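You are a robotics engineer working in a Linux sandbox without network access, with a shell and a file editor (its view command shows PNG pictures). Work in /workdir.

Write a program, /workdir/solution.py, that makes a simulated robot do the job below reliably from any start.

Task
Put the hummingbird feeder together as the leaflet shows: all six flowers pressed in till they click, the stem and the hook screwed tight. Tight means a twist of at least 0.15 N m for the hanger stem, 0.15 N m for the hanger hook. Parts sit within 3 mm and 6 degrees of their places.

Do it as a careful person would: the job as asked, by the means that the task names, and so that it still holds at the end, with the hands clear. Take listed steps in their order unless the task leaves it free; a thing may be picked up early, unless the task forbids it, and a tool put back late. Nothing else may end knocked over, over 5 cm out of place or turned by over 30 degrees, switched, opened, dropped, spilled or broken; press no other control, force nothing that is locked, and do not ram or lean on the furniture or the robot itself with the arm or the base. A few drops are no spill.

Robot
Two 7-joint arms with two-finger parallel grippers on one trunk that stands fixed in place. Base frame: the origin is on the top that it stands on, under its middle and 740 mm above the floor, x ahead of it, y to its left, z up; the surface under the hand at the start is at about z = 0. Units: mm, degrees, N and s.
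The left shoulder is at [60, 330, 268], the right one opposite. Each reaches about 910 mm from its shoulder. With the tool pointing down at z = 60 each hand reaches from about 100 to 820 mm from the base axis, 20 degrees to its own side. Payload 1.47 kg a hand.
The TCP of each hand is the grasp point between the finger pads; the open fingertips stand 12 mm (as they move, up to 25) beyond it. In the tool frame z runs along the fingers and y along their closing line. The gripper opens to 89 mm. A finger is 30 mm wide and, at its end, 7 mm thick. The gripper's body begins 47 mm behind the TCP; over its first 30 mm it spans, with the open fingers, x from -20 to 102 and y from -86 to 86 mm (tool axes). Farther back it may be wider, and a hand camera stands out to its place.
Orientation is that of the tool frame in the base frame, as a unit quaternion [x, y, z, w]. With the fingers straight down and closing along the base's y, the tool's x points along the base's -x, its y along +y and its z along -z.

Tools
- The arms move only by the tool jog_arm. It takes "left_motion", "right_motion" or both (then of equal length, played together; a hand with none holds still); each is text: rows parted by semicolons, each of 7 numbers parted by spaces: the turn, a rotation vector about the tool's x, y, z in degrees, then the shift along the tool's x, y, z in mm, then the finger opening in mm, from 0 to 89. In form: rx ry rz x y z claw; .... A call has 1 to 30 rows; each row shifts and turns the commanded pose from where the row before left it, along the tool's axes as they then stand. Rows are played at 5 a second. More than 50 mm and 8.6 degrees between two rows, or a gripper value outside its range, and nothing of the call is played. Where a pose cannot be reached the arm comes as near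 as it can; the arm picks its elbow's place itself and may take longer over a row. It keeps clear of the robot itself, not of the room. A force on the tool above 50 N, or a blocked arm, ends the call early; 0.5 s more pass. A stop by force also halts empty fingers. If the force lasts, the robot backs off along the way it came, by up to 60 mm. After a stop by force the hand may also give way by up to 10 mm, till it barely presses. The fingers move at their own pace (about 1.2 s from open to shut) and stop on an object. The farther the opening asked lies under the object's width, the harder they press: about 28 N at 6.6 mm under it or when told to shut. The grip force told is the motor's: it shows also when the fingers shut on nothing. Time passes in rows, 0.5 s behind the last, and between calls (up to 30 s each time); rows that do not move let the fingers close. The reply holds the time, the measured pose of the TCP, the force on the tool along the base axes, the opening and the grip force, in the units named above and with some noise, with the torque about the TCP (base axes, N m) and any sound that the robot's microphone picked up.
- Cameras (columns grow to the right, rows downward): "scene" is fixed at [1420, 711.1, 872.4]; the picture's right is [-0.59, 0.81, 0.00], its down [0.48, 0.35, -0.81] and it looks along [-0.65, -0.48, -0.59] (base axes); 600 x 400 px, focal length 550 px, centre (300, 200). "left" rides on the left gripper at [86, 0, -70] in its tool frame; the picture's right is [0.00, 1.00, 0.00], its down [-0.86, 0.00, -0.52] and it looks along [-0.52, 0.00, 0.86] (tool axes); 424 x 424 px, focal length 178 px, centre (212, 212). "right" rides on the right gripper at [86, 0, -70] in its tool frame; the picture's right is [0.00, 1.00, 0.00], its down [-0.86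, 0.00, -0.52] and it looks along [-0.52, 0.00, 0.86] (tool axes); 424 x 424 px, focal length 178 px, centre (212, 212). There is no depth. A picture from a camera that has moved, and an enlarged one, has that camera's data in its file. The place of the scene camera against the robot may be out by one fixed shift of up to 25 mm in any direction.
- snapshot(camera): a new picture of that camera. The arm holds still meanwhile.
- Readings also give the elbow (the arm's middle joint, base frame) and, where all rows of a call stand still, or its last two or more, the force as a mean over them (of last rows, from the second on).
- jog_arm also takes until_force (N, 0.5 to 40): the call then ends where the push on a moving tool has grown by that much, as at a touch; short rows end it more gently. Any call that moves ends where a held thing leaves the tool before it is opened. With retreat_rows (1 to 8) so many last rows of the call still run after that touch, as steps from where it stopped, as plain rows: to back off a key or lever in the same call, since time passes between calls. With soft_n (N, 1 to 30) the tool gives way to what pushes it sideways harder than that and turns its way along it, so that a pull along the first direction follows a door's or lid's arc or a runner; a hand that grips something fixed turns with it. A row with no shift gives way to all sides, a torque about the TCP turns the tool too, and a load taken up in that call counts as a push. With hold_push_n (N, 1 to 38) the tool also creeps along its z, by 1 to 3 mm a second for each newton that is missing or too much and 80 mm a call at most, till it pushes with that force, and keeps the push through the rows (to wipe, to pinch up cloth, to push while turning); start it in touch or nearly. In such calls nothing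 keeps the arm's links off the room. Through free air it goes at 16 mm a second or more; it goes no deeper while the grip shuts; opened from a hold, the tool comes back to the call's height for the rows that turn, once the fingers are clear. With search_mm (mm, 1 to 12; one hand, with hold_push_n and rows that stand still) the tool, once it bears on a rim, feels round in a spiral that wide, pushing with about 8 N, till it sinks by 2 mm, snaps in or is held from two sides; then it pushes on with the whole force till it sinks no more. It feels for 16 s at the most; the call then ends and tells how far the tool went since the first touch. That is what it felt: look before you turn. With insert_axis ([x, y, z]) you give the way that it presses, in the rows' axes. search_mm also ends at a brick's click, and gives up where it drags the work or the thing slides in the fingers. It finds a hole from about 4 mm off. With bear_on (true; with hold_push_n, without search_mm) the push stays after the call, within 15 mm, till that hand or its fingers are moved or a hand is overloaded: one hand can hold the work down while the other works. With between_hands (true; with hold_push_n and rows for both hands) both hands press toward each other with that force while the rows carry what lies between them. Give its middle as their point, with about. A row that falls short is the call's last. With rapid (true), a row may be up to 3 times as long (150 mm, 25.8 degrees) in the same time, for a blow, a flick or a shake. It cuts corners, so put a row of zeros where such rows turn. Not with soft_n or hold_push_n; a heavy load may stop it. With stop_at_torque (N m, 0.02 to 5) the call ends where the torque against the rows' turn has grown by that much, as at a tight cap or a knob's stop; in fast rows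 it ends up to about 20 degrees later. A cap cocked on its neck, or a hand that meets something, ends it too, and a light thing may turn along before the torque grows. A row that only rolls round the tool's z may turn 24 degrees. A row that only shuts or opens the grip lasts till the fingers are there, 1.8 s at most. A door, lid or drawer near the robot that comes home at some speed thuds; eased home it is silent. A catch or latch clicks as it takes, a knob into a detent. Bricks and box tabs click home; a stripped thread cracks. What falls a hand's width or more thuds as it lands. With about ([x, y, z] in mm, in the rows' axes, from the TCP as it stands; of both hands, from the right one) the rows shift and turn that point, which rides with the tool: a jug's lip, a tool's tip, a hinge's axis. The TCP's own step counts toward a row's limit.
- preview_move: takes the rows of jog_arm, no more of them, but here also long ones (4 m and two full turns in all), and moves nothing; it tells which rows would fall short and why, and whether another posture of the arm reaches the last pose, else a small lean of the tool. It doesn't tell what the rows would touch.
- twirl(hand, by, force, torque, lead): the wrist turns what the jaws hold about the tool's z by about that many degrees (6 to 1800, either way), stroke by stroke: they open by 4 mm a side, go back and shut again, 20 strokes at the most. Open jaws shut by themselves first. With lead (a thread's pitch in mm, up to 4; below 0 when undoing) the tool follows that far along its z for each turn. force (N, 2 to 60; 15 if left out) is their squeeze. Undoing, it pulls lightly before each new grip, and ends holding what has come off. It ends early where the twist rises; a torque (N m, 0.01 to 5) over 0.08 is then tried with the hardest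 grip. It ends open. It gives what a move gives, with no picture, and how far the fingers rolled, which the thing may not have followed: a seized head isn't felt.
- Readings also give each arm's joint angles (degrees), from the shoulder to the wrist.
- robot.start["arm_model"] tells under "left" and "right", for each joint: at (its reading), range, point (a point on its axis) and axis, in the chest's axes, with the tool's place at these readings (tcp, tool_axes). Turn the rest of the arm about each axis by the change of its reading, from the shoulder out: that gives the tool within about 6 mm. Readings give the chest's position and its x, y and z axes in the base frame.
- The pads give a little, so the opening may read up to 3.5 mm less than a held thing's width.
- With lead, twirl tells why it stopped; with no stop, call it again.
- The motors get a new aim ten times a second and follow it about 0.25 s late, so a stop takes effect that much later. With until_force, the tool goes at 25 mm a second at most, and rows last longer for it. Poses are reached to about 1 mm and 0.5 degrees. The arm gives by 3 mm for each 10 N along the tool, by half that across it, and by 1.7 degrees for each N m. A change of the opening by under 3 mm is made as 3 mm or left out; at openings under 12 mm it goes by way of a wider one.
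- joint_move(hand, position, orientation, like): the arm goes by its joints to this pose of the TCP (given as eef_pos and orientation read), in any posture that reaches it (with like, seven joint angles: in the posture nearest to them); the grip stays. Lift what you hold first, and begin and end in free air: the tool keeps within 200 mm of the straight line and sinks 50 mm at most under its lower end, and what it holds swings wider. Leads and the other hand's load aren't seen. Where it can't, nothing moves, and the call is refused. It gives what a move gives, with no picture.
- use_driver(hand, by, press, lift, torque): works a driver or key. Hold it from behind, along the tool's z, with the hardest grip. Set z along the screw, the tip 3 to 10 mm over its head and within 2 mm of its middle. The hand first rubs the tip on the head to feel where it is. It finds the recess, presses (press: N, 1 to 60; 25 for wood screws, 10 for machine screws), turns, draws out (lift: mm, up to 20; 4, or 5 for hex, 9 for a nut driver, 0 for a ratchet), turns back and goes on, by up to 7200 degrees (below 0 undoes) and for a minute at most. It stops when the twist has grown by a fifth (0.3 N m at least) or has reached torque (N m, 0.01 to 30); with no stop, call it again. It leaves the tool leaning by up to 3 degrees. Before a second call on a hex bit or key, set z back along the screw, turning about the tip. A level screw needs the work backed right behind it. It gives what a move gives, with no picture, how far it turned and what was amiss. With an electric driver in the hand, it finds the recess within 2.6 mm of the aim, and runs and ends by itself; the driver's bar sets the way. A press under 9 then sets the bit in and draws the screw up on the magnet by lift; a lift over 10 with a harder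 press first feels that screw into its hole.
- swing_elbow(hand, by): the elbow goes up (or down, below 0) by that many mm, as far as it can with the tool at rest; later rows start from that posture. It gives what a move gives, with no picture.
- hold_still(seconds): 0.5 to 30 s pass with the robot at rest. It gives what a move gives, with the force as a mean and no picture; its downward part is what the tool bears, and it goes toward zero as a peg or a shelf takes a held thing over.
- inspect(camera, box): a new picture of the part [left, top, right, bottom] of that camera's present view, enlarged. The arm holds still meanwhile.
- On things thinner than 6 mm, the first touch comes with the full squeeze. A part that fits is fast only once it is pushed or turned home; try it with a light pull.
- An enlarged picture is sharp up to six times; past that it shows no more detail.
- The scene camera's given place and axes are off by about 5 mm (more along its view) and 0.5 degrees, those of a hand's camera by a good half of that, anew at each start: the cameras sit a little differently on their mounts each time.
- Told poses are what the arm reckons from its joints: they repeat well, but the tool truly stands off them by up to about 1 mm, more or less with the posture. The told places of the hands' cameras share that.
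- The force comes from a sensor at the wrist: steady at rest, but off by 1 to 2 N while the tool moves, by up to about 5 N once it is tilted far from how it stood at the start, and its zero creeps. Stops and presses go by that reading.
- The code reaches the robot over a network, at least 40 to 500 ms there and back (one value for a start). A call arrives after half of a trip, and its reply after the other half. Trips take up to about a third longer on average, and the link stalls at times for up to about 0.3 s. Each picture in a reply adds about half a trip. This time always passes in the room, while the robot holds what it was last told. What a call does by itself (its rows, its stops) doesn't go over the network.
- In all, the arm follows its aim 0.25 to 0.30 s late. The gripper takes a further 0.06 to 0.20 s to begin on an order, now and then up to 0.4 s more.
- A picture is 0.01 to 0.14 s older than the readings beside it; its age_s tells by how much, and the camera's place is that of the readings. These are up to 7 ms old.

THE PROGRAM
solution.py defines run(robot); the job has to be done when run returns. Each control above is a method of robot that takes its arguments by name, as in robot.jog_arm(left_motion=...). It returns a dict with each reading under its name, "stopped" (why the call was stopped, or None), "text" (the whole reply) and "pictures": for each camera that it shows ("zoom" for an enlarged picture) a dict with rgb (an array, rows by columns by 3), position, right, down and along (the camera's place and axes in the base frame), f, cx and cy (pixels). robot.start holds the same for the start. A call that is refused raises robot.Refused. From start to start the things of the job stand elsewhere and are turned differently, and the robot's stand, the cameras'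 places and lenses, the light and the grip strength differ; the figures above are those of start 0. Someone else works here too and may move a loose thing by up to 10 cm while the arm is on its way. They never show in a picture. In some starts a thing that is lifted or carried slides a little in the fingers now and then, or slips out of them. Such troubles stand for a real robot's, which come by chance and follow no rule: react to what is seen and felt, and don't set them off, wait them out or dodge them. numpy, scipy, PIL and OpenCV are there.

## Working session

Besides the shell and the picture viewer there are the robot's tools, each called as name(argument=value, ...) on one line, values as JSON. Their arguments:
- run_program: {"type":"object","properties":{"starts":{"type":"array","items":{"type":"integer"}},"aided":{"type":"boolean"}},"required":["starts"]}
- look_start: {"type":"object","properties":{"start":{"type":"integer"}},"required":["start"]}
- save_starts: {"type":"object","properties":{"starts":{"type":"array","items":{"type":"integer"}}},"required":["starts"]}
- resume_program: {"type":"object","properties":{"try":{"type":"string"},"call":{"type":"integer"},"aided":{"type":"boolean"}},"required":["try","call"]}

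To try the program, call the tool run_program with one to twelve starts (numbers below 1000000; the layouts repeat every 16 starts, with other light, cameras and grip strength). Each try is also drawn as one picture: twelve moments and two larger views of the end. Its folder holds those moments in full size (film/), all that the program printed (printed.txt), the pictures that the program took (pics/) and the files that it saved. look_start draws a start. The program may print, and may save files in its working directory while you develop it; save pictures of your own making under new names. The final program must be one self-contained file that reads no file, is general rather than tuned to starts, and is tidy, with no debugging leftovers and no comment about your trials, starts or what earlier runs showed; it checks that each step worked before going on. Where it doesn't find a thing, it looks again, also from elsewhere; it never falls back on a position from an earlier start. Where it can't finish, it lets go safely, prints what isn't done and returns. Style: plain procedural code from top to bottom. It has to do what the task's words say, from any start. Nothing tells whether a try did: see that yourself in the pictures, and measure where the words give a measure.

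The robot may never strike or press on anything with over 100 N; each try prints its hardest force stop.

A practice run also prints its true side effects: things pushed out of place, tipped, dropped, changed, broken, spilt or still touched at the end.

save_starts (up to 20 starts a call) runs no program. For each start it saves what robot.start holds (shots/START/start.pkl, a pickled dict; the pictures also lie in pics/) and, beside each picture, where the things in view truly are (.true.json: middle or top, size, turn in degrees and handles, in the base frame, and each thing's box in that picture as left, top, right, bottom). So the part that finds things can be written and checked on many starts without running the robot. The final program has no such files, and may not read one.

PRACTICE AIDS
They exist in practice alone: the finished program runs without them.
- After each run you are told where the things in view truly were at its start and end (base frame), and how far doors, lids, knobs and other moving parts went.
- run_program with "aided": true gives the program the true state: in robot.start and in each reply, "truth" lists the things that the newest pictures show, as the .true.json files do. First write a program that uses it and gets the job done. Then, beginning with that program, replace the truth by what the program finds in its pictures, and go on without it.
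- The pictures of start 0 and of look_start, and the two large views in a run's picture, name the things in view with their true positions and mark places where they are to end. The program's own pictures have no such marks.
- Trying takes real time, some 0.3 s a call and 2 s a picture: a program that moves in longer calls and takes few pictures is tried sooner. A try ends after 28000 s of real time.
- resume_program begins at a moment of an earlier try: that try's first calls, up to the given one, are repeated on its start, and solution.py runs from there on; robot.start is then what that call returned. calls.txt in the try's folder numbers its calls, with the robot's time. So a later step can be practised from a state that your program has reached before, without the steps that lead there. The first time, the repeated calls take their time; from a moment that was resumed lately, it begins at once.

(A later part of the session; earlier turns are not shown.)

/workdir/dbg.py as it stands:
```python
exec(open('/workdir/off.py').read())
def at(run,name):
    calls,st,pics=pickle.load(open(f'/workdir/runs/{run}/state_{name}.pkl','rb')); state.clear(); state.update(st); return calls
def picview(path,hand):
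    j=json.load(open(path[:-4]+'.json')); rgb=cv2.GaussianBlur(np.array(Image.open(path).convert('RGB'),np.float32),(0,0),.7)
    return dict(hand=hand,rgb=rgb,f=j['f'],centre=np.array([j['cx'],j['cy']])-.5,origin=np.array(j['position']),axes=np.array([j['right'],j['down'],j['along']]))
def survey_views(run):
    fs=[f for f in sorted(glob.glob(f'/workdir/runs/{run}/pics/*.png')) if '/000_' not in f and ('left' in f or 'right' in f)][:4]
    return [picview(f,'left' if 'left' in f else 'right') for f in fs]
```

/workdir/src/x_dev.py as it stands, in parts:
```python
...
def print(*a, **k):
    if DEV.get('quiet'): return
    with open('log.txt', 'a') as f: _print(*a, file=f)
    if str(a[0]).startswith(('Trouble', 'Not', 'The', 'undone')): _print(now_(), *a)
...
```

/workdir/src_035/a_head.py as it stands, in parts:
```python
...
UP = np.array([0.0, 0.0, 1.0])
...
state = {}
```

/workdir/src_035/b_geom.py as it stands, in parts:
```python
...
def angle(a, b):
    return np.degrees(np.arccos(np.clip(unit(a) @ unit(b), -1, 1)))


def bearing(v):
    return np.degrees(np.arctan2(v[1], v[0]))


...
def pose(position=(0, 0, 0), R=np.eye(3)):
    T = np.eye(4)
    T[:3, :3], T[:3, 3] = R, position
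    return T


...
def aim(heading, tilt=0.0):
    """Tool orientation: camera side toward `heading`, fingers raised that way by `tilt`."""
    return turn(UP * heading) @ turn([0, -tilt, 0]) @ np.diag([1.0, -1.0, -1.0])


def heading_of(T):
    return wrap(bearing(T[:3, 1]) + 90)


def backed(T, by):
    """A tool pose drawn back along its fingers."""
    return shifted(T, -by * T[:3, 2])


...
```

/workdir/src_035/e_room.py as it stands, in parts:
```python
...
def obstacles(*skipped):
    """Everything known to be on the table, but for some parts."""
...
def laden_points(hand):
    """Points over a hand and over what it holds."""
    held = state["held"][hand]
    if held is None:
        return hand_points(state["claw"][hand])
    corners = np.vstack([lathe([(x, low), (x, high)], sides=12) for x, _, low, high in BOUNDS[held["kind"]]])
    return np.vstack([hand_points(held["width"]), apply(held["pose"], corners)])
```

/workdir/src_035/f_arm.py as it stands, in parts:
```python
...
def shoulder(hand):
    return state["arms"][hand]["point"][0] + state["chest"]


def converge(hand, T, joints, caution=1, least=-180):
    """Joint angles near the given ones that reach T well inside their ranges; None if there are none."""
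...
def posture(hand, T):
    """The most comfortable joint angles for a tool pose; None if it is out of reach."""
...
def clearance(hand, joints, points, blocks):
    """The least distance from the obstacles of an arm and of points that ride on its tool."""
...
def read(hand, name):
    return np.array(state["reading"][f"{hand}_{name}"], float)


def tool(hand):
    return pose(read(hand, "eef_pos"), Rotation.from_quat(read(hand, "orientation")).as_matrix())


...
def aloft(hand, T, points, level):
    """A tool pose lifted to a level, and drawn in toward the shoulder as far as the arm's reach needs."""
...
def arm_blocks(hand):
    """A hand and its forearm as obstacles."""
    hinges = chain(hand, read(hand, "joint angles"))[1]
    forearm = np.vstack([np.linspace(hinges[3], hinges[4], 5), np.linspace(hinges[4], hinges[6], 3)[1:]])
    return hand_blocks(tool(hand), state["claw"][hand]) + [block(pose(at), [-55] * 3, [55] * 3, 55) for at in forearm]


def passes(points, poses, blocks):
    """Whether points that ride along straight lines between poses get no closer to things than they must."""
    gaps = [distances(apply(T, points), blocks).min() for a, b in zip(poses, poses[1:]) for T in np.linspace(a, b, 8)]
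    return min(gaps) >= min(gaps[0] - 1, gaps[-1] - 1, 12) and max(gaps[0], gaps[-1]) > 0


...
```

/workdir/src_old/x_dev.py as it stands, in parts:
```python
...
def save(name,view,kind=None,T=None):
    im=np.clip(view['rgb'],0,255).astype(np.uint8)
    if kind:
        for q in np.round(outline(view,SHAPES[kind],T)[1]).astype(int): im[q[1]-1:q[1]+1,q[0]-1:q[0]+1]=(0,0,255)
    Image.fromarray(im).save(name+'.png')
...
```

```bash
cd /workdir; echo 115; tail -32 runs/035_start115/log.txt | grep -v "free_hands\|Trouble" | cut -c1-200; echo 114; grep -n -B8 -A3 "hook has slipped" runs/035_start114/log.txt | cut -c1-200; sed -n 441,452p runs/035_start114/calls.txt; echo 111;  grep -B32 -A12 "moat does not go" runs/035_start111/log.txt | cut -c1-200
```

```text
115
   [c375 t619] twist by 110 z 154.1 j7 -35 F [-6.1 -3.2 17.5] T [0.04, 0.17, 0.12] w 15.0 
   [c377 t622] screw_stem_on dish -140.0 stem rel 35.0 hook rel 14.0 
== [c377 t622] put_moat_on
   [c382 t628] locate left d062 cover [652.5, -136.0, 27.2] tilt 0.0 agree 0.97 moved [ 0.  0. -0.] TRUE d=[-0.5 -0.  -4. ] tilt 0 
   [c393 t645] pick left (19, 12, 0, 11) w 55.8 hd -2 tl 11 d064 moat [722.3, 263.5, 8.9] tilt 1.9 agree 0.95 moved [ 0.3  0.1 -0. ] 
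   [c396 t649] measure_held d065 moat agree 0.93 shift(tool) [-0.1 -0.6  0.1] axis change 1.1 w 55.8 TRUE d=[ 0.1  0.1 -0.8] tilt 2 
     stop [c399 t653] stopped in row 4 (left force [ 652.2 -133.5  189. ] F [0.2, 0.4, -0.7] Tz -0.01
   [c399 t653] lower [ 652.9 -135.8  164.7] depth 5.1 hd -45 tl 11 
   [c402 t658] lower [ 654.1 -135.8  164.7] depth 35.7 hd -45 tl 11 
== [c404 t661] screw_hook_on
== [c405 t663] lower_and_let_go
Not done: screw the hook tight.
114
113-   [c425 t686] measure_held d070 moat agree 0.95 shift(tool) [-0.5 -0.1 -0.2] axis change 0.3 w 54.7 TRUE d=[-0.3  0.3 -1.2] tilt 0 
114-   [c428 t692] lower [583.  -34.9 164.7] depth 37.0 hd -30 tl 0 
115-== [c430 t695] screw_hook_on
116-   [c435 t702] locate right d071 cover [582.5, -33.4, 27.2] tilt 0.0 agree 0.91 moved [-0. -0. -0.] TRUE d=[-0.5  2.6 -4.1] tilt 0 
117-   [c447 t725] pick left (5.6, -84, -8, 3) w 22.0 hd -23 tl 13 d073 hook [705.7, 430.7, 9.9] tilt 86.7 agree 0.93 moved [0.2 0.4 0. ] 
118-   [c448 t725] measure_held d074 hook agree 0.91 shift(tool) [ 0.1 -0.1  0. ] axis change 0.6 w 22.0 TRUE d=[-0.2  0.8 -1.4] tilt 87 
119-     stop [c450 t729] stopped in row 5 (left  hand): the held thing left the tool; the commanded pose is now the measured one [708.4 435.  169.8] F [0.0, 0.8, -0.3] Tz 0.0
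120-      [c450 t729] ['heard: thud']
121:Trouble: the hook has slipped out of the left hand.
122-    [c450 t729] free_hands 2
123-      [c451 t732] ['heard: thud, thud, thud']
124-   [c455 t737] locate right d075 cover [583.1, -35.0, 27.2] tilt 0.0 agree 0.90 moved [ 0. -0. -0.] TRUE d=[ 0.1  1.  -4.1] tilt 0 
441 717.3 s inspect
442 718.6 s jog_arm
443 721.3 s jog_arm
444 723.0 s jog_arm
445 724.6 s jog_arm
446 724.8 s inspect
447 727.0 s jog_arm
448 729.1 s jog_arm
449 731.9 s joint_move
450 733.9 s jog_arm
451 737.1 s joint_move
452 737.2 s snapshot
111
     stop [c377 t660] stopped in row 6 (righ force [ 537.8 -184.4  153.7] F [-0.4, -0.3, 0.9] Tz 0.01
   [c378 t660] rest_on z 153.7 dish -19.0 stem rel 135.0 hook rel -164.0 
   [c379 t664] twist by 110 z 154.0 j7 -47 F [-4.7 -3.4 19.1] T [0.15, 0.19, 0.15] w 14.8 
   [c381 t666] screw_stem_on dish -21.0 stem rel 147.0 hook rel -178.0 
== [c381 t666] put_moat_on
   [c386 t674] locate left d062 cover [542.4, -178.7, 27.2] tilt 0.0 agree 0.97 moved [-0.  0. -0.] TRUE d=[ 0.4  1.3 -4. ] tilt 0 
   [c397 t693] pick left (19, 24, 0, 11) w 55.7 hd 108 tl 6 d064 moat [712.1, 299.7, 6.3] tilt 25.6 agree 0.98 moved [-0.  -0.5  0. ] 
   [c400 t698] measure_held d065 moat agree 0.92 shift(tool) [ 0.2 -0.2  0.1] axis change 1.2 w 55.7 TRUE d=[-0.7  0.  -1.4] tilt 6 
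     stop [c403 t703] stopped in row 3 (left force [ 538.4 -176.3  189.1] F [-0.7, 0.9, -0.6] Tz 0.0
   [c403 t703] lower [ 541.3 -179.1  164.7] depth 4.4 hd -45 tl 23 
     stop [c406 t706] stopped in row 3 (left force [ 538.8 -176.7  190.6] F [-1.0, 0.6, -0.1] Tz 0.01
   [c406 t706] lower [ 542.5 -179.1  164.7] depth 2.9 hd -45 tl 23 
     stop [c409 t711] stopped in row 8 (left force [ 538.5 -174.3  166.9] F [1.0, -0.3, -1.5] Tz 0.0
   [c409 t711] lower [ 541.3 -177.9  164.7] depth 26.6 hd -45 tl 22 
     stop [c412 t715] stopped in row 3 (left force [ 538.3 -175.5  189.8] F [-0.8, 1.5, 0.1] Tz 0.0
   [c412 t715] lower [ 540.1 -179.1  164.7] depth 3.7 hd -45 tl 23 
     stop [c415 t719] stopped in row 3 (left force [ 538.  -177.9  191.6] F [-0.5, 0.0, -0.1] Tz 0.01
   [c415 t719] lower [ 541.3 -180.3  164.7] depth 1.9 hd -45 tl 23 
     stop [c418 t722] stopped in row 3 (left force [ 538.8 -174.6  188.7] F [-0.5, 0.4, -0.7] Tz 0.0
   [c418 t722] lower [ 543.  -177.4  164.7] depth 4.8 hd -45 tl 23 
     stop [c421 t727] stopped in row 9 (left force [ 537.8 -173.9  164.5] F [0.7, -0.6, -0.7] Tz 0.0
   [c421 t727] lower [ 541.  -176.8  164.7] depth 29.0 hd -45 tl 23 
     stop [c424 t731] stopped in row 4 (left force [ 535.9 -175.1  189.9] F [0.1, 0.7, 0.2] Tz -0.01
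   [c424 t731] lower [ 539.3 -177.9  164.7] depth 3.6 hd -45 tl 23 
     stop [c427 t735] stopped in row 3 (left force [ 535.6 -177.4  191.4] F [-0.2, 0.7, 0.7] Tz 0.0
   [c427 t735] lower [ 539.  -179.9  164.7] depth 2.1 hd -45 tl 23 
     stop [c430 t738] stopped in row 4 (left force [ 537.6 -178.4  191.5] F [-0.3, 0.4, 0.1] Tz 0.0
   [c430 t738] lower [ 540.5 -181.4  164.7] depth 2.0 hd -45 tl 23 
     stop [c433 t742] stopped in row 3 (left force [ 539.7 -178.5  191.2] F [-0.4, 0.4, 0.3] Tz 0.01
   [c433 t742] lower [ 542.6 -181.2  164.7] depth 2.3 hd -45 tl 23 
     stop [c436 t746] stopped in row 3 (left force [ 540.1 -175.9  191.1] F [-0.2, 0.4, 0.4] Tz 0.0
   [c436 t746] lower [ 543.7 -179.4  164.7] depth 2.4 hd -45 tl 23 
Trouble: the moat does not go into its place.
    [c437 t747] free_hands 1
     stop [c440 t755] stopped in row 8 (left force [439.  116.9  44.1] F [-0.1, -0.2, 0.6] Tz 0.01
   [c442 t758] set_down  
   [c448 t768] locate left d066 cover [540.3, -178.0, 27.2] tilt 0.0 agree 0.98 moved [ 0.  0. -0.] TRUE d=[ 0.3 -0.  -4. ] tilt 0 
   [c455 t778] examine d068 moat [432.2, 121.2, 9.2] tilt 0.8 agree 0.95 TRUE d=[ 0.4  0.2 -0.8] tilt 0 
   [c463 t792] pick left (19, 0, 0, 11) w 55.7 hd -31 tl 1 d069 moat [432.3, 121.3, 9.0] tilt 0.5 agree 0.96 moved [ 0.   0.1 -0.2] 
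   [c466 t797] measure_held d070 moat agree 0.94 shift(tool) [-0.2 -0.4 -0. ] axis change 1.2 w 55.7 TRUE d=[-0.6  0.6 -0.5] tilt 0 
     stop [c469 t803] stopped in row 9 (left force [ 539.8 -178.7  163.1] F [1.3, -0.4, 0.3] Tz 0.01
   [c469 t803] lower [ 539.3 -178.   164.7] depth 31.6 hd -45 tl 1 
     stop [c472 t808] stopped in row 9 (left force [ 538.6 -177.7  163.5] F [1.1, -0.3, -0.1] Tz 0.01
   [c472 t808] lower [ 540.5 -178.   164.7] depth 31.2 hd -45 tl 1 
     stop [c475 t814] stopped in row 10 (lef force [ 539.5 -178.1  162. ] F [0.6, -0.3, -0.2] Tz 0.01
```

```bash
cd /workdir && echo 113; grep -B5 -A14 "cannot be handed" runs/035_start113/log.txt | cut -c1-200; echo 117;  grep -B7 -A22 "did not get hold" runs/035_start117/log.txt | cut -c1-200; grep -B7 -A8 "stud is not" runs/035_start117/log.txt | cut -c1-200; grep -h "heard" runs/035_start*/log.txt | sed 's/.*\] *\[//' | sort | uniq -c
```

```text
113
   [c394 t695] lower [602.1 -86.2 164.9] depth 36.3 hd -45 tl 25 
== [c396 t698] screw_hook_on
   [c401 t706] locate right d066 cover [602.6, -85.5, 27.4] tilt 0.0 agree 0.98 moved [ 0.  0. -0.] TRUE d=[ 0.6 -0.5 -3.8] tilt 0 
   [c413 t744] pick left (5.6, -108, -8, 3) w 21.6 hd 103 tl 11 d068 hook [716.1, 74.9, 23.9] tilt 115.8 agree 0.90 moved [-0.3  0.5 -0.1] 
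   [c414 t744] measure_held d069 hook agree 0.88 shift(tool) [-0.1 -0.5 -0.4] axis change 0.6 w 21.6 TRUE d=[-1.1 -0.3 -0.2] tilt 115 
Trouble: the hook cannot be handed over.
    [c414 t744] free_hands 1
     stop [c418 t755] stopped in row 8 (left force [495.8 198.9  50.3] F [0.6, -0.2, -0.4] Tz 0.01
   [c420 t758] set_down  
   [c426 t767] locate right d070 cover [601.0, -85.6, 27.4] tilt 0.0 agree 0.97 moved [-0.  0. -0.] TRUE d=[-1.  -0.6 -3.8] tilt 0 
   [c438 t790] examine d072 hook [498.1, 195.2, 22.9] tilt 100.9 agree 0.74 TRUE d=[ 1.  -0.4 -0. ] tilt 101 
   [c446 t809] pick left (5.6, -96, -8, 3) w 21.6 hd -16 tl 8 d073 hook [498.7, 195.7, 23.0] tilt 101.0 agree 0.84 moved [0.6 0.5 0. ] 
   [c447 t809] measure_held d074 hook agree 0.90 shift(tool) [ 0.  -0.3  0. ] axis change 0.7 w 21.6 TRUE d=[1.5 0.5 0.5] tilt 101 
   [c453 t822] measure_held d075 hook agree 0.87 shift(tool) [ 0.2 -0.   0.8] axis change 1.2 w 21.6 TRUE d=[ 1.8 -1.8  2.1] tilt 30 
   [c461 t832] measure_held d076 hook agree 0.79 shift(tool) [-0.   0.2  0.4] axis change 0.7 w 4.8 TRUE d=[ 1.9 -0.   1.8] tilt 30 
   [c464 t839] hand_over  
   [c466 t843] measure_held d077 hook agree 0.86 shift(tool) [ 0.2 -0.2  0.1] axis change 0.4 w 4.8 TRUE d=[-1.   0.6  0.9] tilt 1 
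   [c467 t843] find_stud d078 stud [601.7, -86.0, 164.9] tilt 0.0 agree 0.79 moved [ 0.7 -0.5  0. ] 
   [c470 t849] borne -0.20 z 216.2 j7 -149 
     stop [c472 t852] stopped in row 3 (righ force [601.9 -86.7 210.5] F [0.0, -0.2, -3.0] Tz -0.03
117
   [c215 t343] pick left (19, 0, 0, 6) w 28.8 hd -1 tl 1 d041 flower [598.5, 336.3, 9.9] tilt 1.1 agree 0.97 moved [-0.1  0.2  0. ] 
   [c219 t348] measure_held d042 flower agree 0.73 shift(tool) [-0.1 -0.  -0. ] axis change 1.1 w 28.8 TRUE d=[ 0.7 -0.3 -0.1] tilt 1 
   [c222 t352] lower [ 437.9 -103.8   39.7] depth 6.0 hd -45 tl 1 
   [c229 t360] locate left d043 cover [489.7, -117.3, 27.3] tilt 0.0 agree 0.98 moved [0. 0. 0.] TRUE d=[-0.3  0.7 -4. ] tilt 0 
   [c229 t360] open_holes open 1 filled 5 
     stop [c238 t374] stopped in row 10 (lef force [347.4 339.   48.9] F [-0.6, 0.3, 0.7] Tz -0.01
   [c241 t379] pick FAILED d046 agree 0.95
Trouble: the left hand did not get hold of the flower.
    [c241 t379] free_hands 1
   [c247 t387] locate left d047 cover [488.6, -117.6, 27.3] tilt 0.0 agree 0.98 moved [-0. -0. -0.] TRUE d=[-1.4  0.4 -4. ] tilt 0 
   [c247 t387] open_holes open 1 filled 5 
   [c254 t396] examine d050 flower [330.4, 308.7, 31.8] tilt 180.0 agree 0.91 TRUE d=[-0.6  0.7 -1.8] tilt 180 
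   [c262 t411] pick left (4, 156, 0, 3) w 9.2 hd -9 tl 24 d051 flower [331.1, 308.4, 31.8] tilt 179.9 agree 0.90 moved [ 0.7 -0.4  0. ] 
     stop [c266 t422] stopped in row 8 (left force [447.3 179.4  36.1] F [0.2, 0.0, -0.5] Tz 0.0
   [c268 t424] set_down  
Trouble: a flower that lay on its face had to be turned over first.
    [c268 t424] free_hands 2
   [c281 t448] survey {'board': ([472.0, 204.0], -2), 'leaflet': ([266.0, -24.0], -2)}[('dish', [483.0, -128.0]), ('cover', [483.0, -128.0]), ('stem', [398.0, 120.0]), ('hook', [320.0, 245.0]), ('moat
   [c286 t458] locate left d052 cover [488.6, -119.1, 27.2] tilt 0.0 agree 0.98 moved [-0. -0. -0.] TRUE d=[-1.4 -1.1 -4. ] tilt 0 
   [c286 t458] open_holes open 1 filled 5 
   [c293 t468] examine d055 flower [433.3, 172.7, 22.4] tilt 89.3 agree 0.90 TRUE d=[-1.   0.4 -1.4] tilt 90 
   [c301 t483] pick left None w 22.8 hd -80 tl 0 d056 flower [433.1, 172.7, 22.5] tilt 89.5 agree 0.88 moved [-0.2 -0.   0.1] 
     stop [c305 t492] stopped in row 8 (left force [430.7 162.3  41.3] F [-0.5, 0.4, 0.7] Tz 0.01
   [c307 t495] set_down  
Trouble: the flower had to be taken out into the open first.
    [c307 t495] free_hands 3
   [c313 t504] locate left d057 cover [488.4, -118.0, 27.2] tilt 0.0 agree 0.98 moved [-0.1 -0.  -0. ] TRUE d=[-1.6 -0.  -4. ] tilt 0 
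   [c313 t504] open_holes open 1 filled 5 
   [c320 t513] examine d060 flower [436.8, 179.5, 13.4] tilt 58.6 agree 0.92 TRUE d=[ 0.4 -0.3  0.4] tilt 58 
   [c328 t529] pick left (19, 60, -8, 3) w 28.3 hd -86 tl 9 d061 flower [436.5, 178.9, 13.3] tilt 58.6 agree 0.92 moved [-0.4 -0.6 -0. ] 
     stop [c385 t615] stopped in row 11 (rig force [ 544.4 -131.2   78.3] F [0.2, -0.2, 1.4] Tz 0.0
      [c385 t615] ['heard: snap']
== [c385 t615] screw_stem_on
   [c390 t621] locate right d072 cover [490.4, -115.9, 27.2] tilt 0.0 agree 0.96 moved [-0.  0. -0.] TRUE d=[-0.6  0.1 -4. ] tilt 0 
   [c403 t646] pick right (73.3, 0, 0, 16) w 19.6 hd 51 tl 0 d074 stem [398.8, 120.5, 8.3] tilt 0.1 agree 0.82 moved [ 0.7  0.4 -0. ] 
   [c407 t653] measure_held d075 stem agree 0.91 shift(tool) [-0.2  0.5  0.1] axis change 0.3 w 19.6 TRUE d=[-0.8  0.5 -2.1] tilt 0 
   [c408 t653] find_stud FAILED d076 agree 0.49
Trouble: the stud is not to be seen in its place.
    [c408 t653] free_hands 4
     stop [c412 t662] stopped in row 8 (righ force [436.3 175.8  90.4] F [0.5, -0.3, 0.3] Tz 0.0
   [c414 t665] set_down  
   [c420 t675] locate right d077 cover [490.6, -115.7, 27.2] tilt 0.0 agree 0.96 moved [-0.  0. -0.] TRUE d=[-0.5  0.3 -4. ] tilt 0 
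   [c428 t689] examine d079 stem [435.8, 175.1, 8.8] tilt 0.2 agree 0.84 TRUE d=[-0.1  0.3 -1. ] tilt 0 
   [c437 t710] pick right (73.3, 0, 0, 16) w 19.6 hd 48 tl 0 d080 stem [436.3, 175.3, 8.7] tilt 0.2 agree 0.76 moved [ 0.5  0.2 -0.1] 
   [c441 t716] measure_held d081 stem agree 0.91 shift(tool) [ 0.5 -0.1  0.1] axis change 0.5 w 19.6 TRUE d=[-0.7  0.7 -1.2] tilt 0 
   [c442 t716] find_stud FAILED d082 agree 0.50
Trouble: the stud is not to be seen in its place.
    [c442 t716] free_hands 5
     stop [c446 t726] stopped in row 8 (righ force [435.7 175.5  90.8] F [1.4, 0.2, 0.3] Tz 0.0
   [c448 t729] set_down  
   [c461 t750] survey {'board': ([470.0, 204.0], -2), 'leaflet': ([266.0, -24.0], -2)}[('dish', [483.0, -125.0]), ('cover', [483.0, -125.0]), ('hook', [320.0, 245.0]), ('moat', [407.0, 265.0]), ('flow
   [c465 t756] locate right d083 cover [490.4, -115.7, 27.2] tilt 0.0 agree 0.97 moved [-0.  0. -0.] TRUE d=[-0.6  0.3 -4.1] tilt 0 
   [c473 t771] examine d085 stem [434.4, 174.9, 8.0] tilt 0.1 agree 0.85 TRUE d=[-0.6  0.  -1.7] tilt 0 
   [c482 t790] pick right (73.3, 0, 0, 16) w 19.2 hd 52 tl 0 d086 stem [435.2, 174.8, 8.0] tilt 0.1 agree 0.77 moved [ 0.8 -0.1 -0. ] 
   [c486 t796] measure_held d087 stem agree 0.92 shift(tool) [-0.1 -0.7 -0. ] axis change 0.5 w 19.2 TRUE d=[ 0.3  0.7 -2.6] tilt 0 
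     72 'heard: snap']
      1 'heard: thud']
      1 'heard: thud, thud, thud']
```

```bash
cd /workdir && grep -h "find_stud" runs/03[25]_start*/log.txt | awk '{for(i=1;i<=NF;i++) if($i=="agree") printf "%s ", $(i+1)}'; echo; grep "find_stud" runs/035_start117/log.txt; python3 - <<'E'
from PIL import Image
import glob
fs=sorted(glob.glob('runs/035_start117/d*stud*'))+glob.glob('runs/035_start117/d046*')+sorted(glob.glob('runs/035_start112/d*stud*'))[:2]
print(fs)
o=Image.new('RGB',(320*4,320*2))
for k,f in enumerate(fs[:8]): o.paste(Image.open(f).resize((320,320)),(k%4*320,k//4*320))
o.save('v/m.jpg')
E
```

```text
0.79 0.84 0.73 0.76 0.82 0.68 0.81 0.79 0.67 0.77 0.82 0.64 0.83 0.80 0.76 0.79 0.84 0.82 0.88 0.84 0.68 0.81 0.89 0.76 0.72 0.88 0.79 0.71 0.84 0.89 0.77 0.89 0.82 0.74 0.81 0.86 0.57 0.81 0.80 0.71 0.79 0.79 0.70 0.79 0.76 0.84 0.75 0.83 0.79 0.49 0.50 0.50 0.80 0.79 0.75 0.78 0.82 0.78 0.86 0.88 0.75 0.75 0.81 0.76 0.87 0.78 0.76 0.86 
   [c44 t73] find_stud d006 stud [492.4, -116.7, 59.8] tilt 0.0 agree 0.79 moved [2.7 1.3 0. ] 
   [c408 t653] find_stud FAILED d076 agree 0.49
   [c442 t716] find_stud FAILED d082 agree 0.50
   [c487 t796] find_stud d088 stud [490.2, -114.2, 60.0] tilt 0.0 agree 0.50 moved [-0.1  1.4  0. ] 
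   [c600 t1018] find_stud d100 stud [492.9, -110.3, 164.7] tilt 0.0 agree 0.80 moved [0.7 0.3 0. ] 
['runs/035_start117/d006_stud_stud.jpg', 'runs/035_start117/d076_FAIL_find_stud.jpg', 'runs/035_start117/d082_FAIL_find_stud.jpg', 'runs/035_start117/d088_stud_stud.jpg', 'runs/035_start117/d100_stud_stud.jpg', 'runs/035_start117/d046_FAIL_pick.jpg', 'runs/035_start112/d006_stud_stud.jpg', 'runs/035_start112/d066_stud_stud.jpg']
```

View /workdir/v/m.jpg

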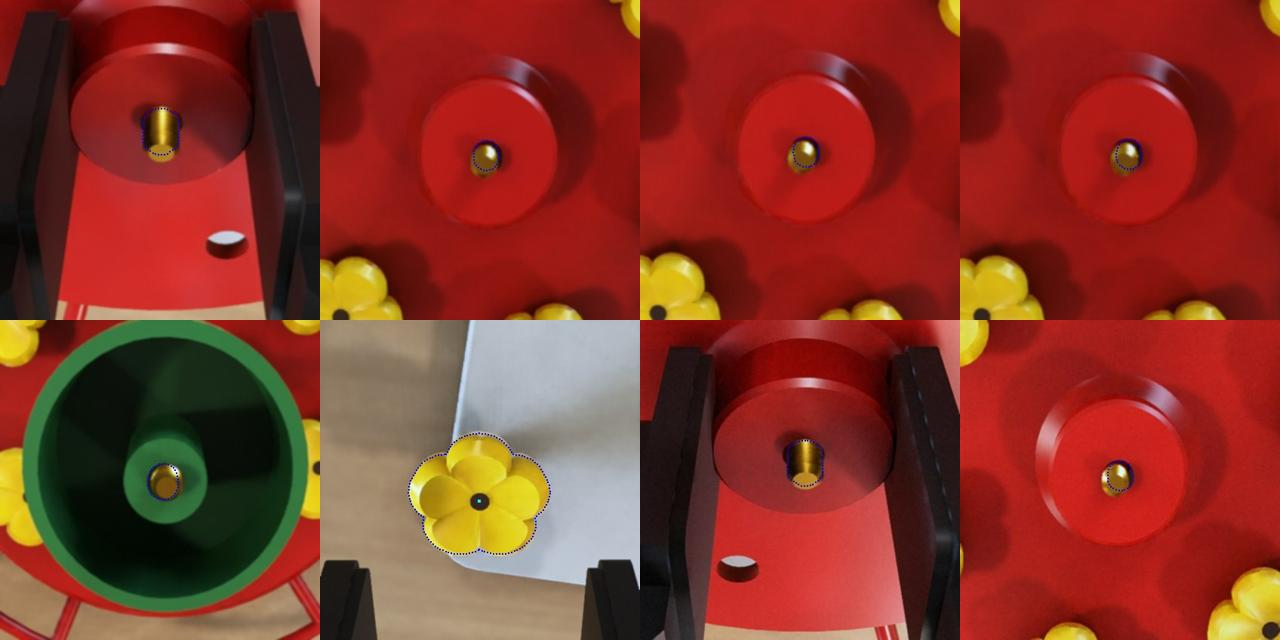

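```bash
cd /workdir && for f in runs/03[25]_start*/log.txt; do awk '/^== /{s=$4} / lower /{n[s]++} END{printf "%s cover %d flowers %d stem %d moat %d hook %d\n", FILENAME, n["put_cover_on"], n["set_flowers"], n["screw_stem_on"], n["put_moat_on"], n["screw_hook_on"]}' $f; done; grep -h -B1 -A0 "left the tool;" runs/03[25]_start*/log.txt | cut -c1-170
cat > t21.py <<'E'
exec(open('/workdir/dbg.py').read())
at('035_start115','free1')
h='left'; print(tool(h)[:3,3], read(h,'joint angles'), heading_of(tool(h)), angle(tool(h)[:3,2],-UP), tool('right')[:3,3])
place = np.array([330.0, np.sign(shoulder(h)[1]) * 520, 300.0]); goal=pose(place, aim(bearing(place - shoulder(h))))
points, start, now = laden_points(h), state["aimed"][h], read(h, "joint angles")
other = arm_blocks('right'); blocks=obstacles()+other
print('clear now', clearance(h,now,points,blocks), [ (p['kind'],p['pose'][:3,3].round()) for p in state['parts']])
for by in (0,80,160):
  for level in (135,200,260,340):
    a=backed(start,by); b=aloft(h,a,points,level); j=converge(h,b,now,0); j2=posture(h,b)
    print(by,level,b[:3,3],passes(points,[start,a,b],other), j, j2, None if j is None else clearance(h,j,points,blocks))
E
python3 t21.py
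```

```text
runs/032_start100/log.txt cover 1 flowers 3 stem 0 moat 0 hook 0
runs/032_start101/log.txt cover 3 flowers 6 stem 1 moat 1 hook 1
runs/032_start102/log.txt cover 1 flowers 11 stem 1 moat 3 hook 1
runs/032_start103/log.txt cover 1 flowers 9 stem 1 moat 7 hook 1
runs/032_start104/log.txt cover 1 flowers 7 stem 1 moat 1 hook 1
runs/032_start106/log.txt cover 2 flowers 6 stem 1 moat 1 hook 1
runs/032_start107/log.txt cover 1 flowers 6 stem 1 moat 6 hook 1
runs/032_start108/log.txt cover 1 flowers 7 stem 1 moat 1 hook 1
runs/032_start109/log.txt cover 1 flowers 6 stem 0 moat 0 hook 0
runs/032_start110/log.txt cover 1 flowers 6 stem 1 moat 3 hook 1
runs/032_start97/log.txt cover 1 flowers 8 stem 1 moat 1 hook 1
runs/032_start98/log.txt cover 1 flowers 11 stem 1 moat 3 hook 1
runs/035_start111/log.txt cover 1 flowers 8 stem 1 moat 15 hook 1
runs/035_start112/log.txt cover 1 flowers 10 stem 1 moat 3 hook 1
runs/035_start113/log.txt cover 1 flowers 7 stem 1 moat 1 hook 1
runs/035_start114/log.txt cover 1 flowers 8 stem 1 moat 1 hook 0
runs/035_start115/log.txt cover 1 flowers 8 stem 1 moat 2 hook 0
runs/035_start116/log.txt cover 1 flowers 6 stem 1 moat 1 hook 1
runs/035_start117/log.txt cover 1 flowers 6 stem 1 moat 2 hook 1
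runs/035_start120/log.txt cover 1 flowers 8 stem 1 moat 3 hook 1
runs/035_start121/log.txt cover 1 flowers 6 stem 1 moat 1 hook 1
runs/035_start125/log.txt cover 1 flowers 7 stem 1 moat 1 hook 1
runs/035_start126/log.txt cover 1 flowers 8 stem 1 moat 1 hook 1
runs/035_start127/log.txt cover 1 flowers 9 stem 1 moat 1 hook 1
   [c467 t808] examine NOTHING at [481.7 -49.   22. ] d073 
     stop [c475 t828] stopped in row 5 (left  hand): the held thing left the tool; the commanded pose is now the measured one [423.5 207.6  72.1] F [-0.3, -0.6, 0.0] Tz 0
--
   [c29 t48] locate right d003 dish [598.9, -149.2, -0.0] tilt 0.0 agree 0.91 moved [-0. -0. -0.] TRUE d=[-0.1 -0.2  2. ] tilt 0 
     stop [c37 t64] stopped in row 5 (righ t hand): the held thing left the tool; the commanded pose is now the measured one [ 507.3 -401.1   79.7] F [0.2, 0.3, -0.1] Tz 
--
   [c189 t319] open_holes open 4 filled 2 
     stop [c200 t339] stopped in row 5 (left  hand): the held thing left the tool; the commanded pose is now the measured one [638.9 121.6  79. ] F [-0.2, 0.2, -0.3] Tz -
--
   [c37 t68] pick right (21, 0, 0, 6) w 30.8 hd -15 tl 0 d004 cover [492.5, -409.7, 10.2] tilt 0.3 agree 0.94 moved [-0.1  0.   0.1] 
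     stop [c38 t70] stopped in row 5 (righ t hand): the held thing left the tool; the commanded pose is now the measured one [ 492.9 -409.4  174.2] F [0.2, 0.2, -0.1] Tz 
--
   [c275 t485] pick left (19, 60, -8, 3) w 27.5 hd 160 tl 16 d050 flower [623.9, 454.6, 2.8] tilt 58.2 agree 0.96 moved [-0.7 -0.  -0. ] 
     stop [c276 t487] stopped in row 5 (left  hand): the held thing left the tool; the commanded pose is now the measured one [605.9 471.  173.7] F [-0.4, 0.5, 1.1] Tz 0.
--
   [c380 t719] pick left (19, 48, -8, 3) w 27.7 hd 46 tl 8 d075 flower [649.4, 306.4, 8.0] tilt 55.6 agree 0.95 moved [ 0.8  0.8 -0.1] 
     stop [c382 t723] stopped (left hand): t he held thing left the tool; the commanded pose is now the measured one [660.9  50.5 199. ] F [-1.4, -4.5, 2.1] Tz 0.17
      [c382 t723] ['heard: thud']
Trouble: the left arm was stopped: stopped (left hand): the held thing left the tool; the commanded pose is now the measured one.
--
   [c522 t946] pick right (38, 0, 0, 16) w 3.1 hd 44 tl 0 d084 hook [432.0, 40.8, 7.9] tilt 0.3 agree 0.89 moved [0.6 1.  0. ] 
     stop [c523 t947] stopped in row 1 (righ t hand): the held thing left the tool; the commanded pose is now the measured one [432.1  39.8 102.7] F [-0.5, -0.9, 0.7] Tz 
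--
   [c448 t725] measure_held d074 hook agree 0.91 shift(tool) [ 0.1 -0.1  0. ] axis change 0.6 w 22.0 TRUE d=[-0.2  0.8 -1.4] tilt 87 
     stop [c450 t729] stopped in row 5 (left  hand): the held thing left the tool; the commanded pose is now the measured one [708.4 435.  169.8] F [0.0, 0.8, -0.3] Tz 0.
[ 650.1 -133.3  202.9] [37.  64.8  2.1 24.   0.2 80.1 -7.4] -45.20872805158427 11.241122454885463 [ 330.1 -520.3  299.8]
clear now 20.82058761177562 [('dish', array([ 651., -136.,   -0.])), ('cover', array([ 652., -136.,   27.])), ('hook', array([639., 139.,  23.])), ('flower', array([ 704., -120.,   33.])), ('flower', array([664., -83.,  33.])), ('flower', array([ 613., -100.,   33.])), ('flower', array([ 601., -152.,   33.])), ('flower', array([ 641., -189.,   33.])), ('flower', array([ 693., -173.,   33.])), ('stem', array([ 652., -136.,   54.])), ('moat', array([ 653., -135.,  129.]))]
0 135 [ 650.7 -133.9  203.5] True None None None
0 200 [ 650.7 -133.9  223.5] True None None None
0 260 [ 650.7 -133.9  283.5] True None None None
0 340 [ 650.7 -133.9  363.5] True None None None
80 135 [ 640.4 -122.2  281.9] True None None None
80 200 [ 640.4 -122.2  281.9] True None None None
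80 260 [ 640.4 -122.2  283.5] True None None None
80 340 [ 640.4 -122.2  363.5] True None None None
160 135 [ 630.1 -110.5  360.4] True None None None
160 200 [ 630.1 -110.5  360.4] True None None None
160 260 [ 630.1 -110.5  360.4] True None None None
160 340 [ 630.1 -110.5  363.5] True None None None
```

```bash
cd /workdir && for f in runs/03[25]_start*/log.txt; do awk '/^== /{s=$4} s=="put_moat_on" && / lower /{for(i=1;i<=NF;i++) if($i=="depth") d=d" "$(i+1)} s=="put_moat_on" && /measure_held/{t=t" "$(NF-3)$(NF-2)" tilt"$NF} END{print substr(FILENAME,6,12), d, "|", t}' $f; done; for f in runs/03[25]_start*/log.txt; do awk '/^== /{s=$4} s=="set_flowers" && / lower /{for(i=1;i<=NF;i++) if($i=="depth") d=d" "$(i+1)} END{print substr(FILENAME,6,12), d}' $f; done
```

```text
032_start100  | 
032_start101  36.3 |  -0.4-0.7] tilt0
032_start102  3.2 1.9 37.1 |  0.7-0.8] tilt0
032_start103  2.8 2.5 3.7 3.6 1.6 3.1 36.9 |  0.1-0.7] tilt1
032_start104  36.7 |  -0.-1.4] tilt1
032_start106  36.8 |  0.4-1.6] tilt1
032_start107  2.4 2.1 1.7 1.2 1.4 36.8 |  -0.2-0.9] tilt1
032_start108  35.8 |  0.8-0.4] tilt2
032_start109  | 
032_start110  3.5 4.7 37.7 |  0.2-1.6] tilt1
032_start97/  36.3 |  -0.1-0.7] tilt1
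032_start98/  3.2 2.6 36.4 |  0.2-1.1] tilt1
035_start111  4.4 2.9 26.6 3.7 1.9 4.8 29.0 3.6 2.1 2.0 2.3 2.4 31.6 31.2 32.7 |  0.-1.4] tilt6 0.6-0.5] tilt0
035_start112  3.6 3.3 36.7 |  0.2-0.9] tilt1
035_start113  36.3 |  0.30.1] tilt4
035_start114  37.0 |  0.3-1.2] tilt0
035_start115  5.1 35.7 |  0.1-0.8] tilt2
035_start116  36.6 |  -0.5-1.2] tilt0
035_start117  3.8 36.6 |  0.8-1.2] tilt1
035_start120  3.3 2.4 36.6 |  -1.] tilt1
035_start121  36.9 |  -1.] tilt0
035_start125  35.5 |  -0.10.5] tilt3
035_start126  36.4 |  0.8-1.6] tilt1
035_start127  36.6 |  -0.5-0.5] tilt1
032_start100  1.4 1.4 6.3
032_start101  5.6 6.1 6.2 6.1 5.9 6.1
032_start102  5.9 5.3 1.1 1.5 6.1 -1.3 -1.2 5.4 5.4 1.1 5.8
032_start103  5.6 5.8 6.3 5.7 5.8 1.0 0.9 -0.5 6.2
032_start104  5.8 0.6 5.5 5.6 5.7 5.7 5.7
032_start106  6.3 5.9 5.9 5.7 5.9 6.2
032_start107  5.7 6.2 5.8 5.8 6.2 5.3
032_start108  0.6 6.3 6.1 5.7 5.8 5.7 5.7
032_start109  5.8 6.5 5.3 2.7 5.8 5.6
032_start110  6.1 5.6 5.4 5.3 5.9 6.3
032_start97/  6.2 6.7 5.8 5.6 -0.2 -0.6 6.1 6.2
032_start98/  0.7 0.8 5.9 6.1 5.8 5.3 1.3 5.5 -2.8 -3.5 3.9
035_start111  6.1 4.7 6.0 6.2 2.1 1.2 5.5 5.6
035_start112  1.1 1.5 5.8 5.8 6.0 5.6 1.7 1.4 5.3 5.5
035_start113  5.6 -0.7 5.8 6.3 5.5 6.3 6.0
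035_start114  5.3 6.0 5.8 5.5 5.5 1.4 1.3 6.2
035_start115  5.1 5.7 5.5 5.2 1.2 1.3 5.3 5.7
035_start116  5.6 5.8 6.1 6.0 6.0 5.8
035_start117  5.8 5.8 5.3 6.2 6.0 5.7
035_start120  5.7 5.9 5.7 1.6 1.7 5.7 6.3 5.7
035_start121  6.3 6.3 5.4 5.9 5.8 5.6
035_start125  6.5 6.0 6.3 6.4 6.2 0.7 6.4
035_start126  -1.7 -2.0 5.6 6.6 5.8 6.4 5.9 5.7
035_start127  6.1 5.2 1.7 6.2 5.6 6.1 0.4 0.4 5.7
```

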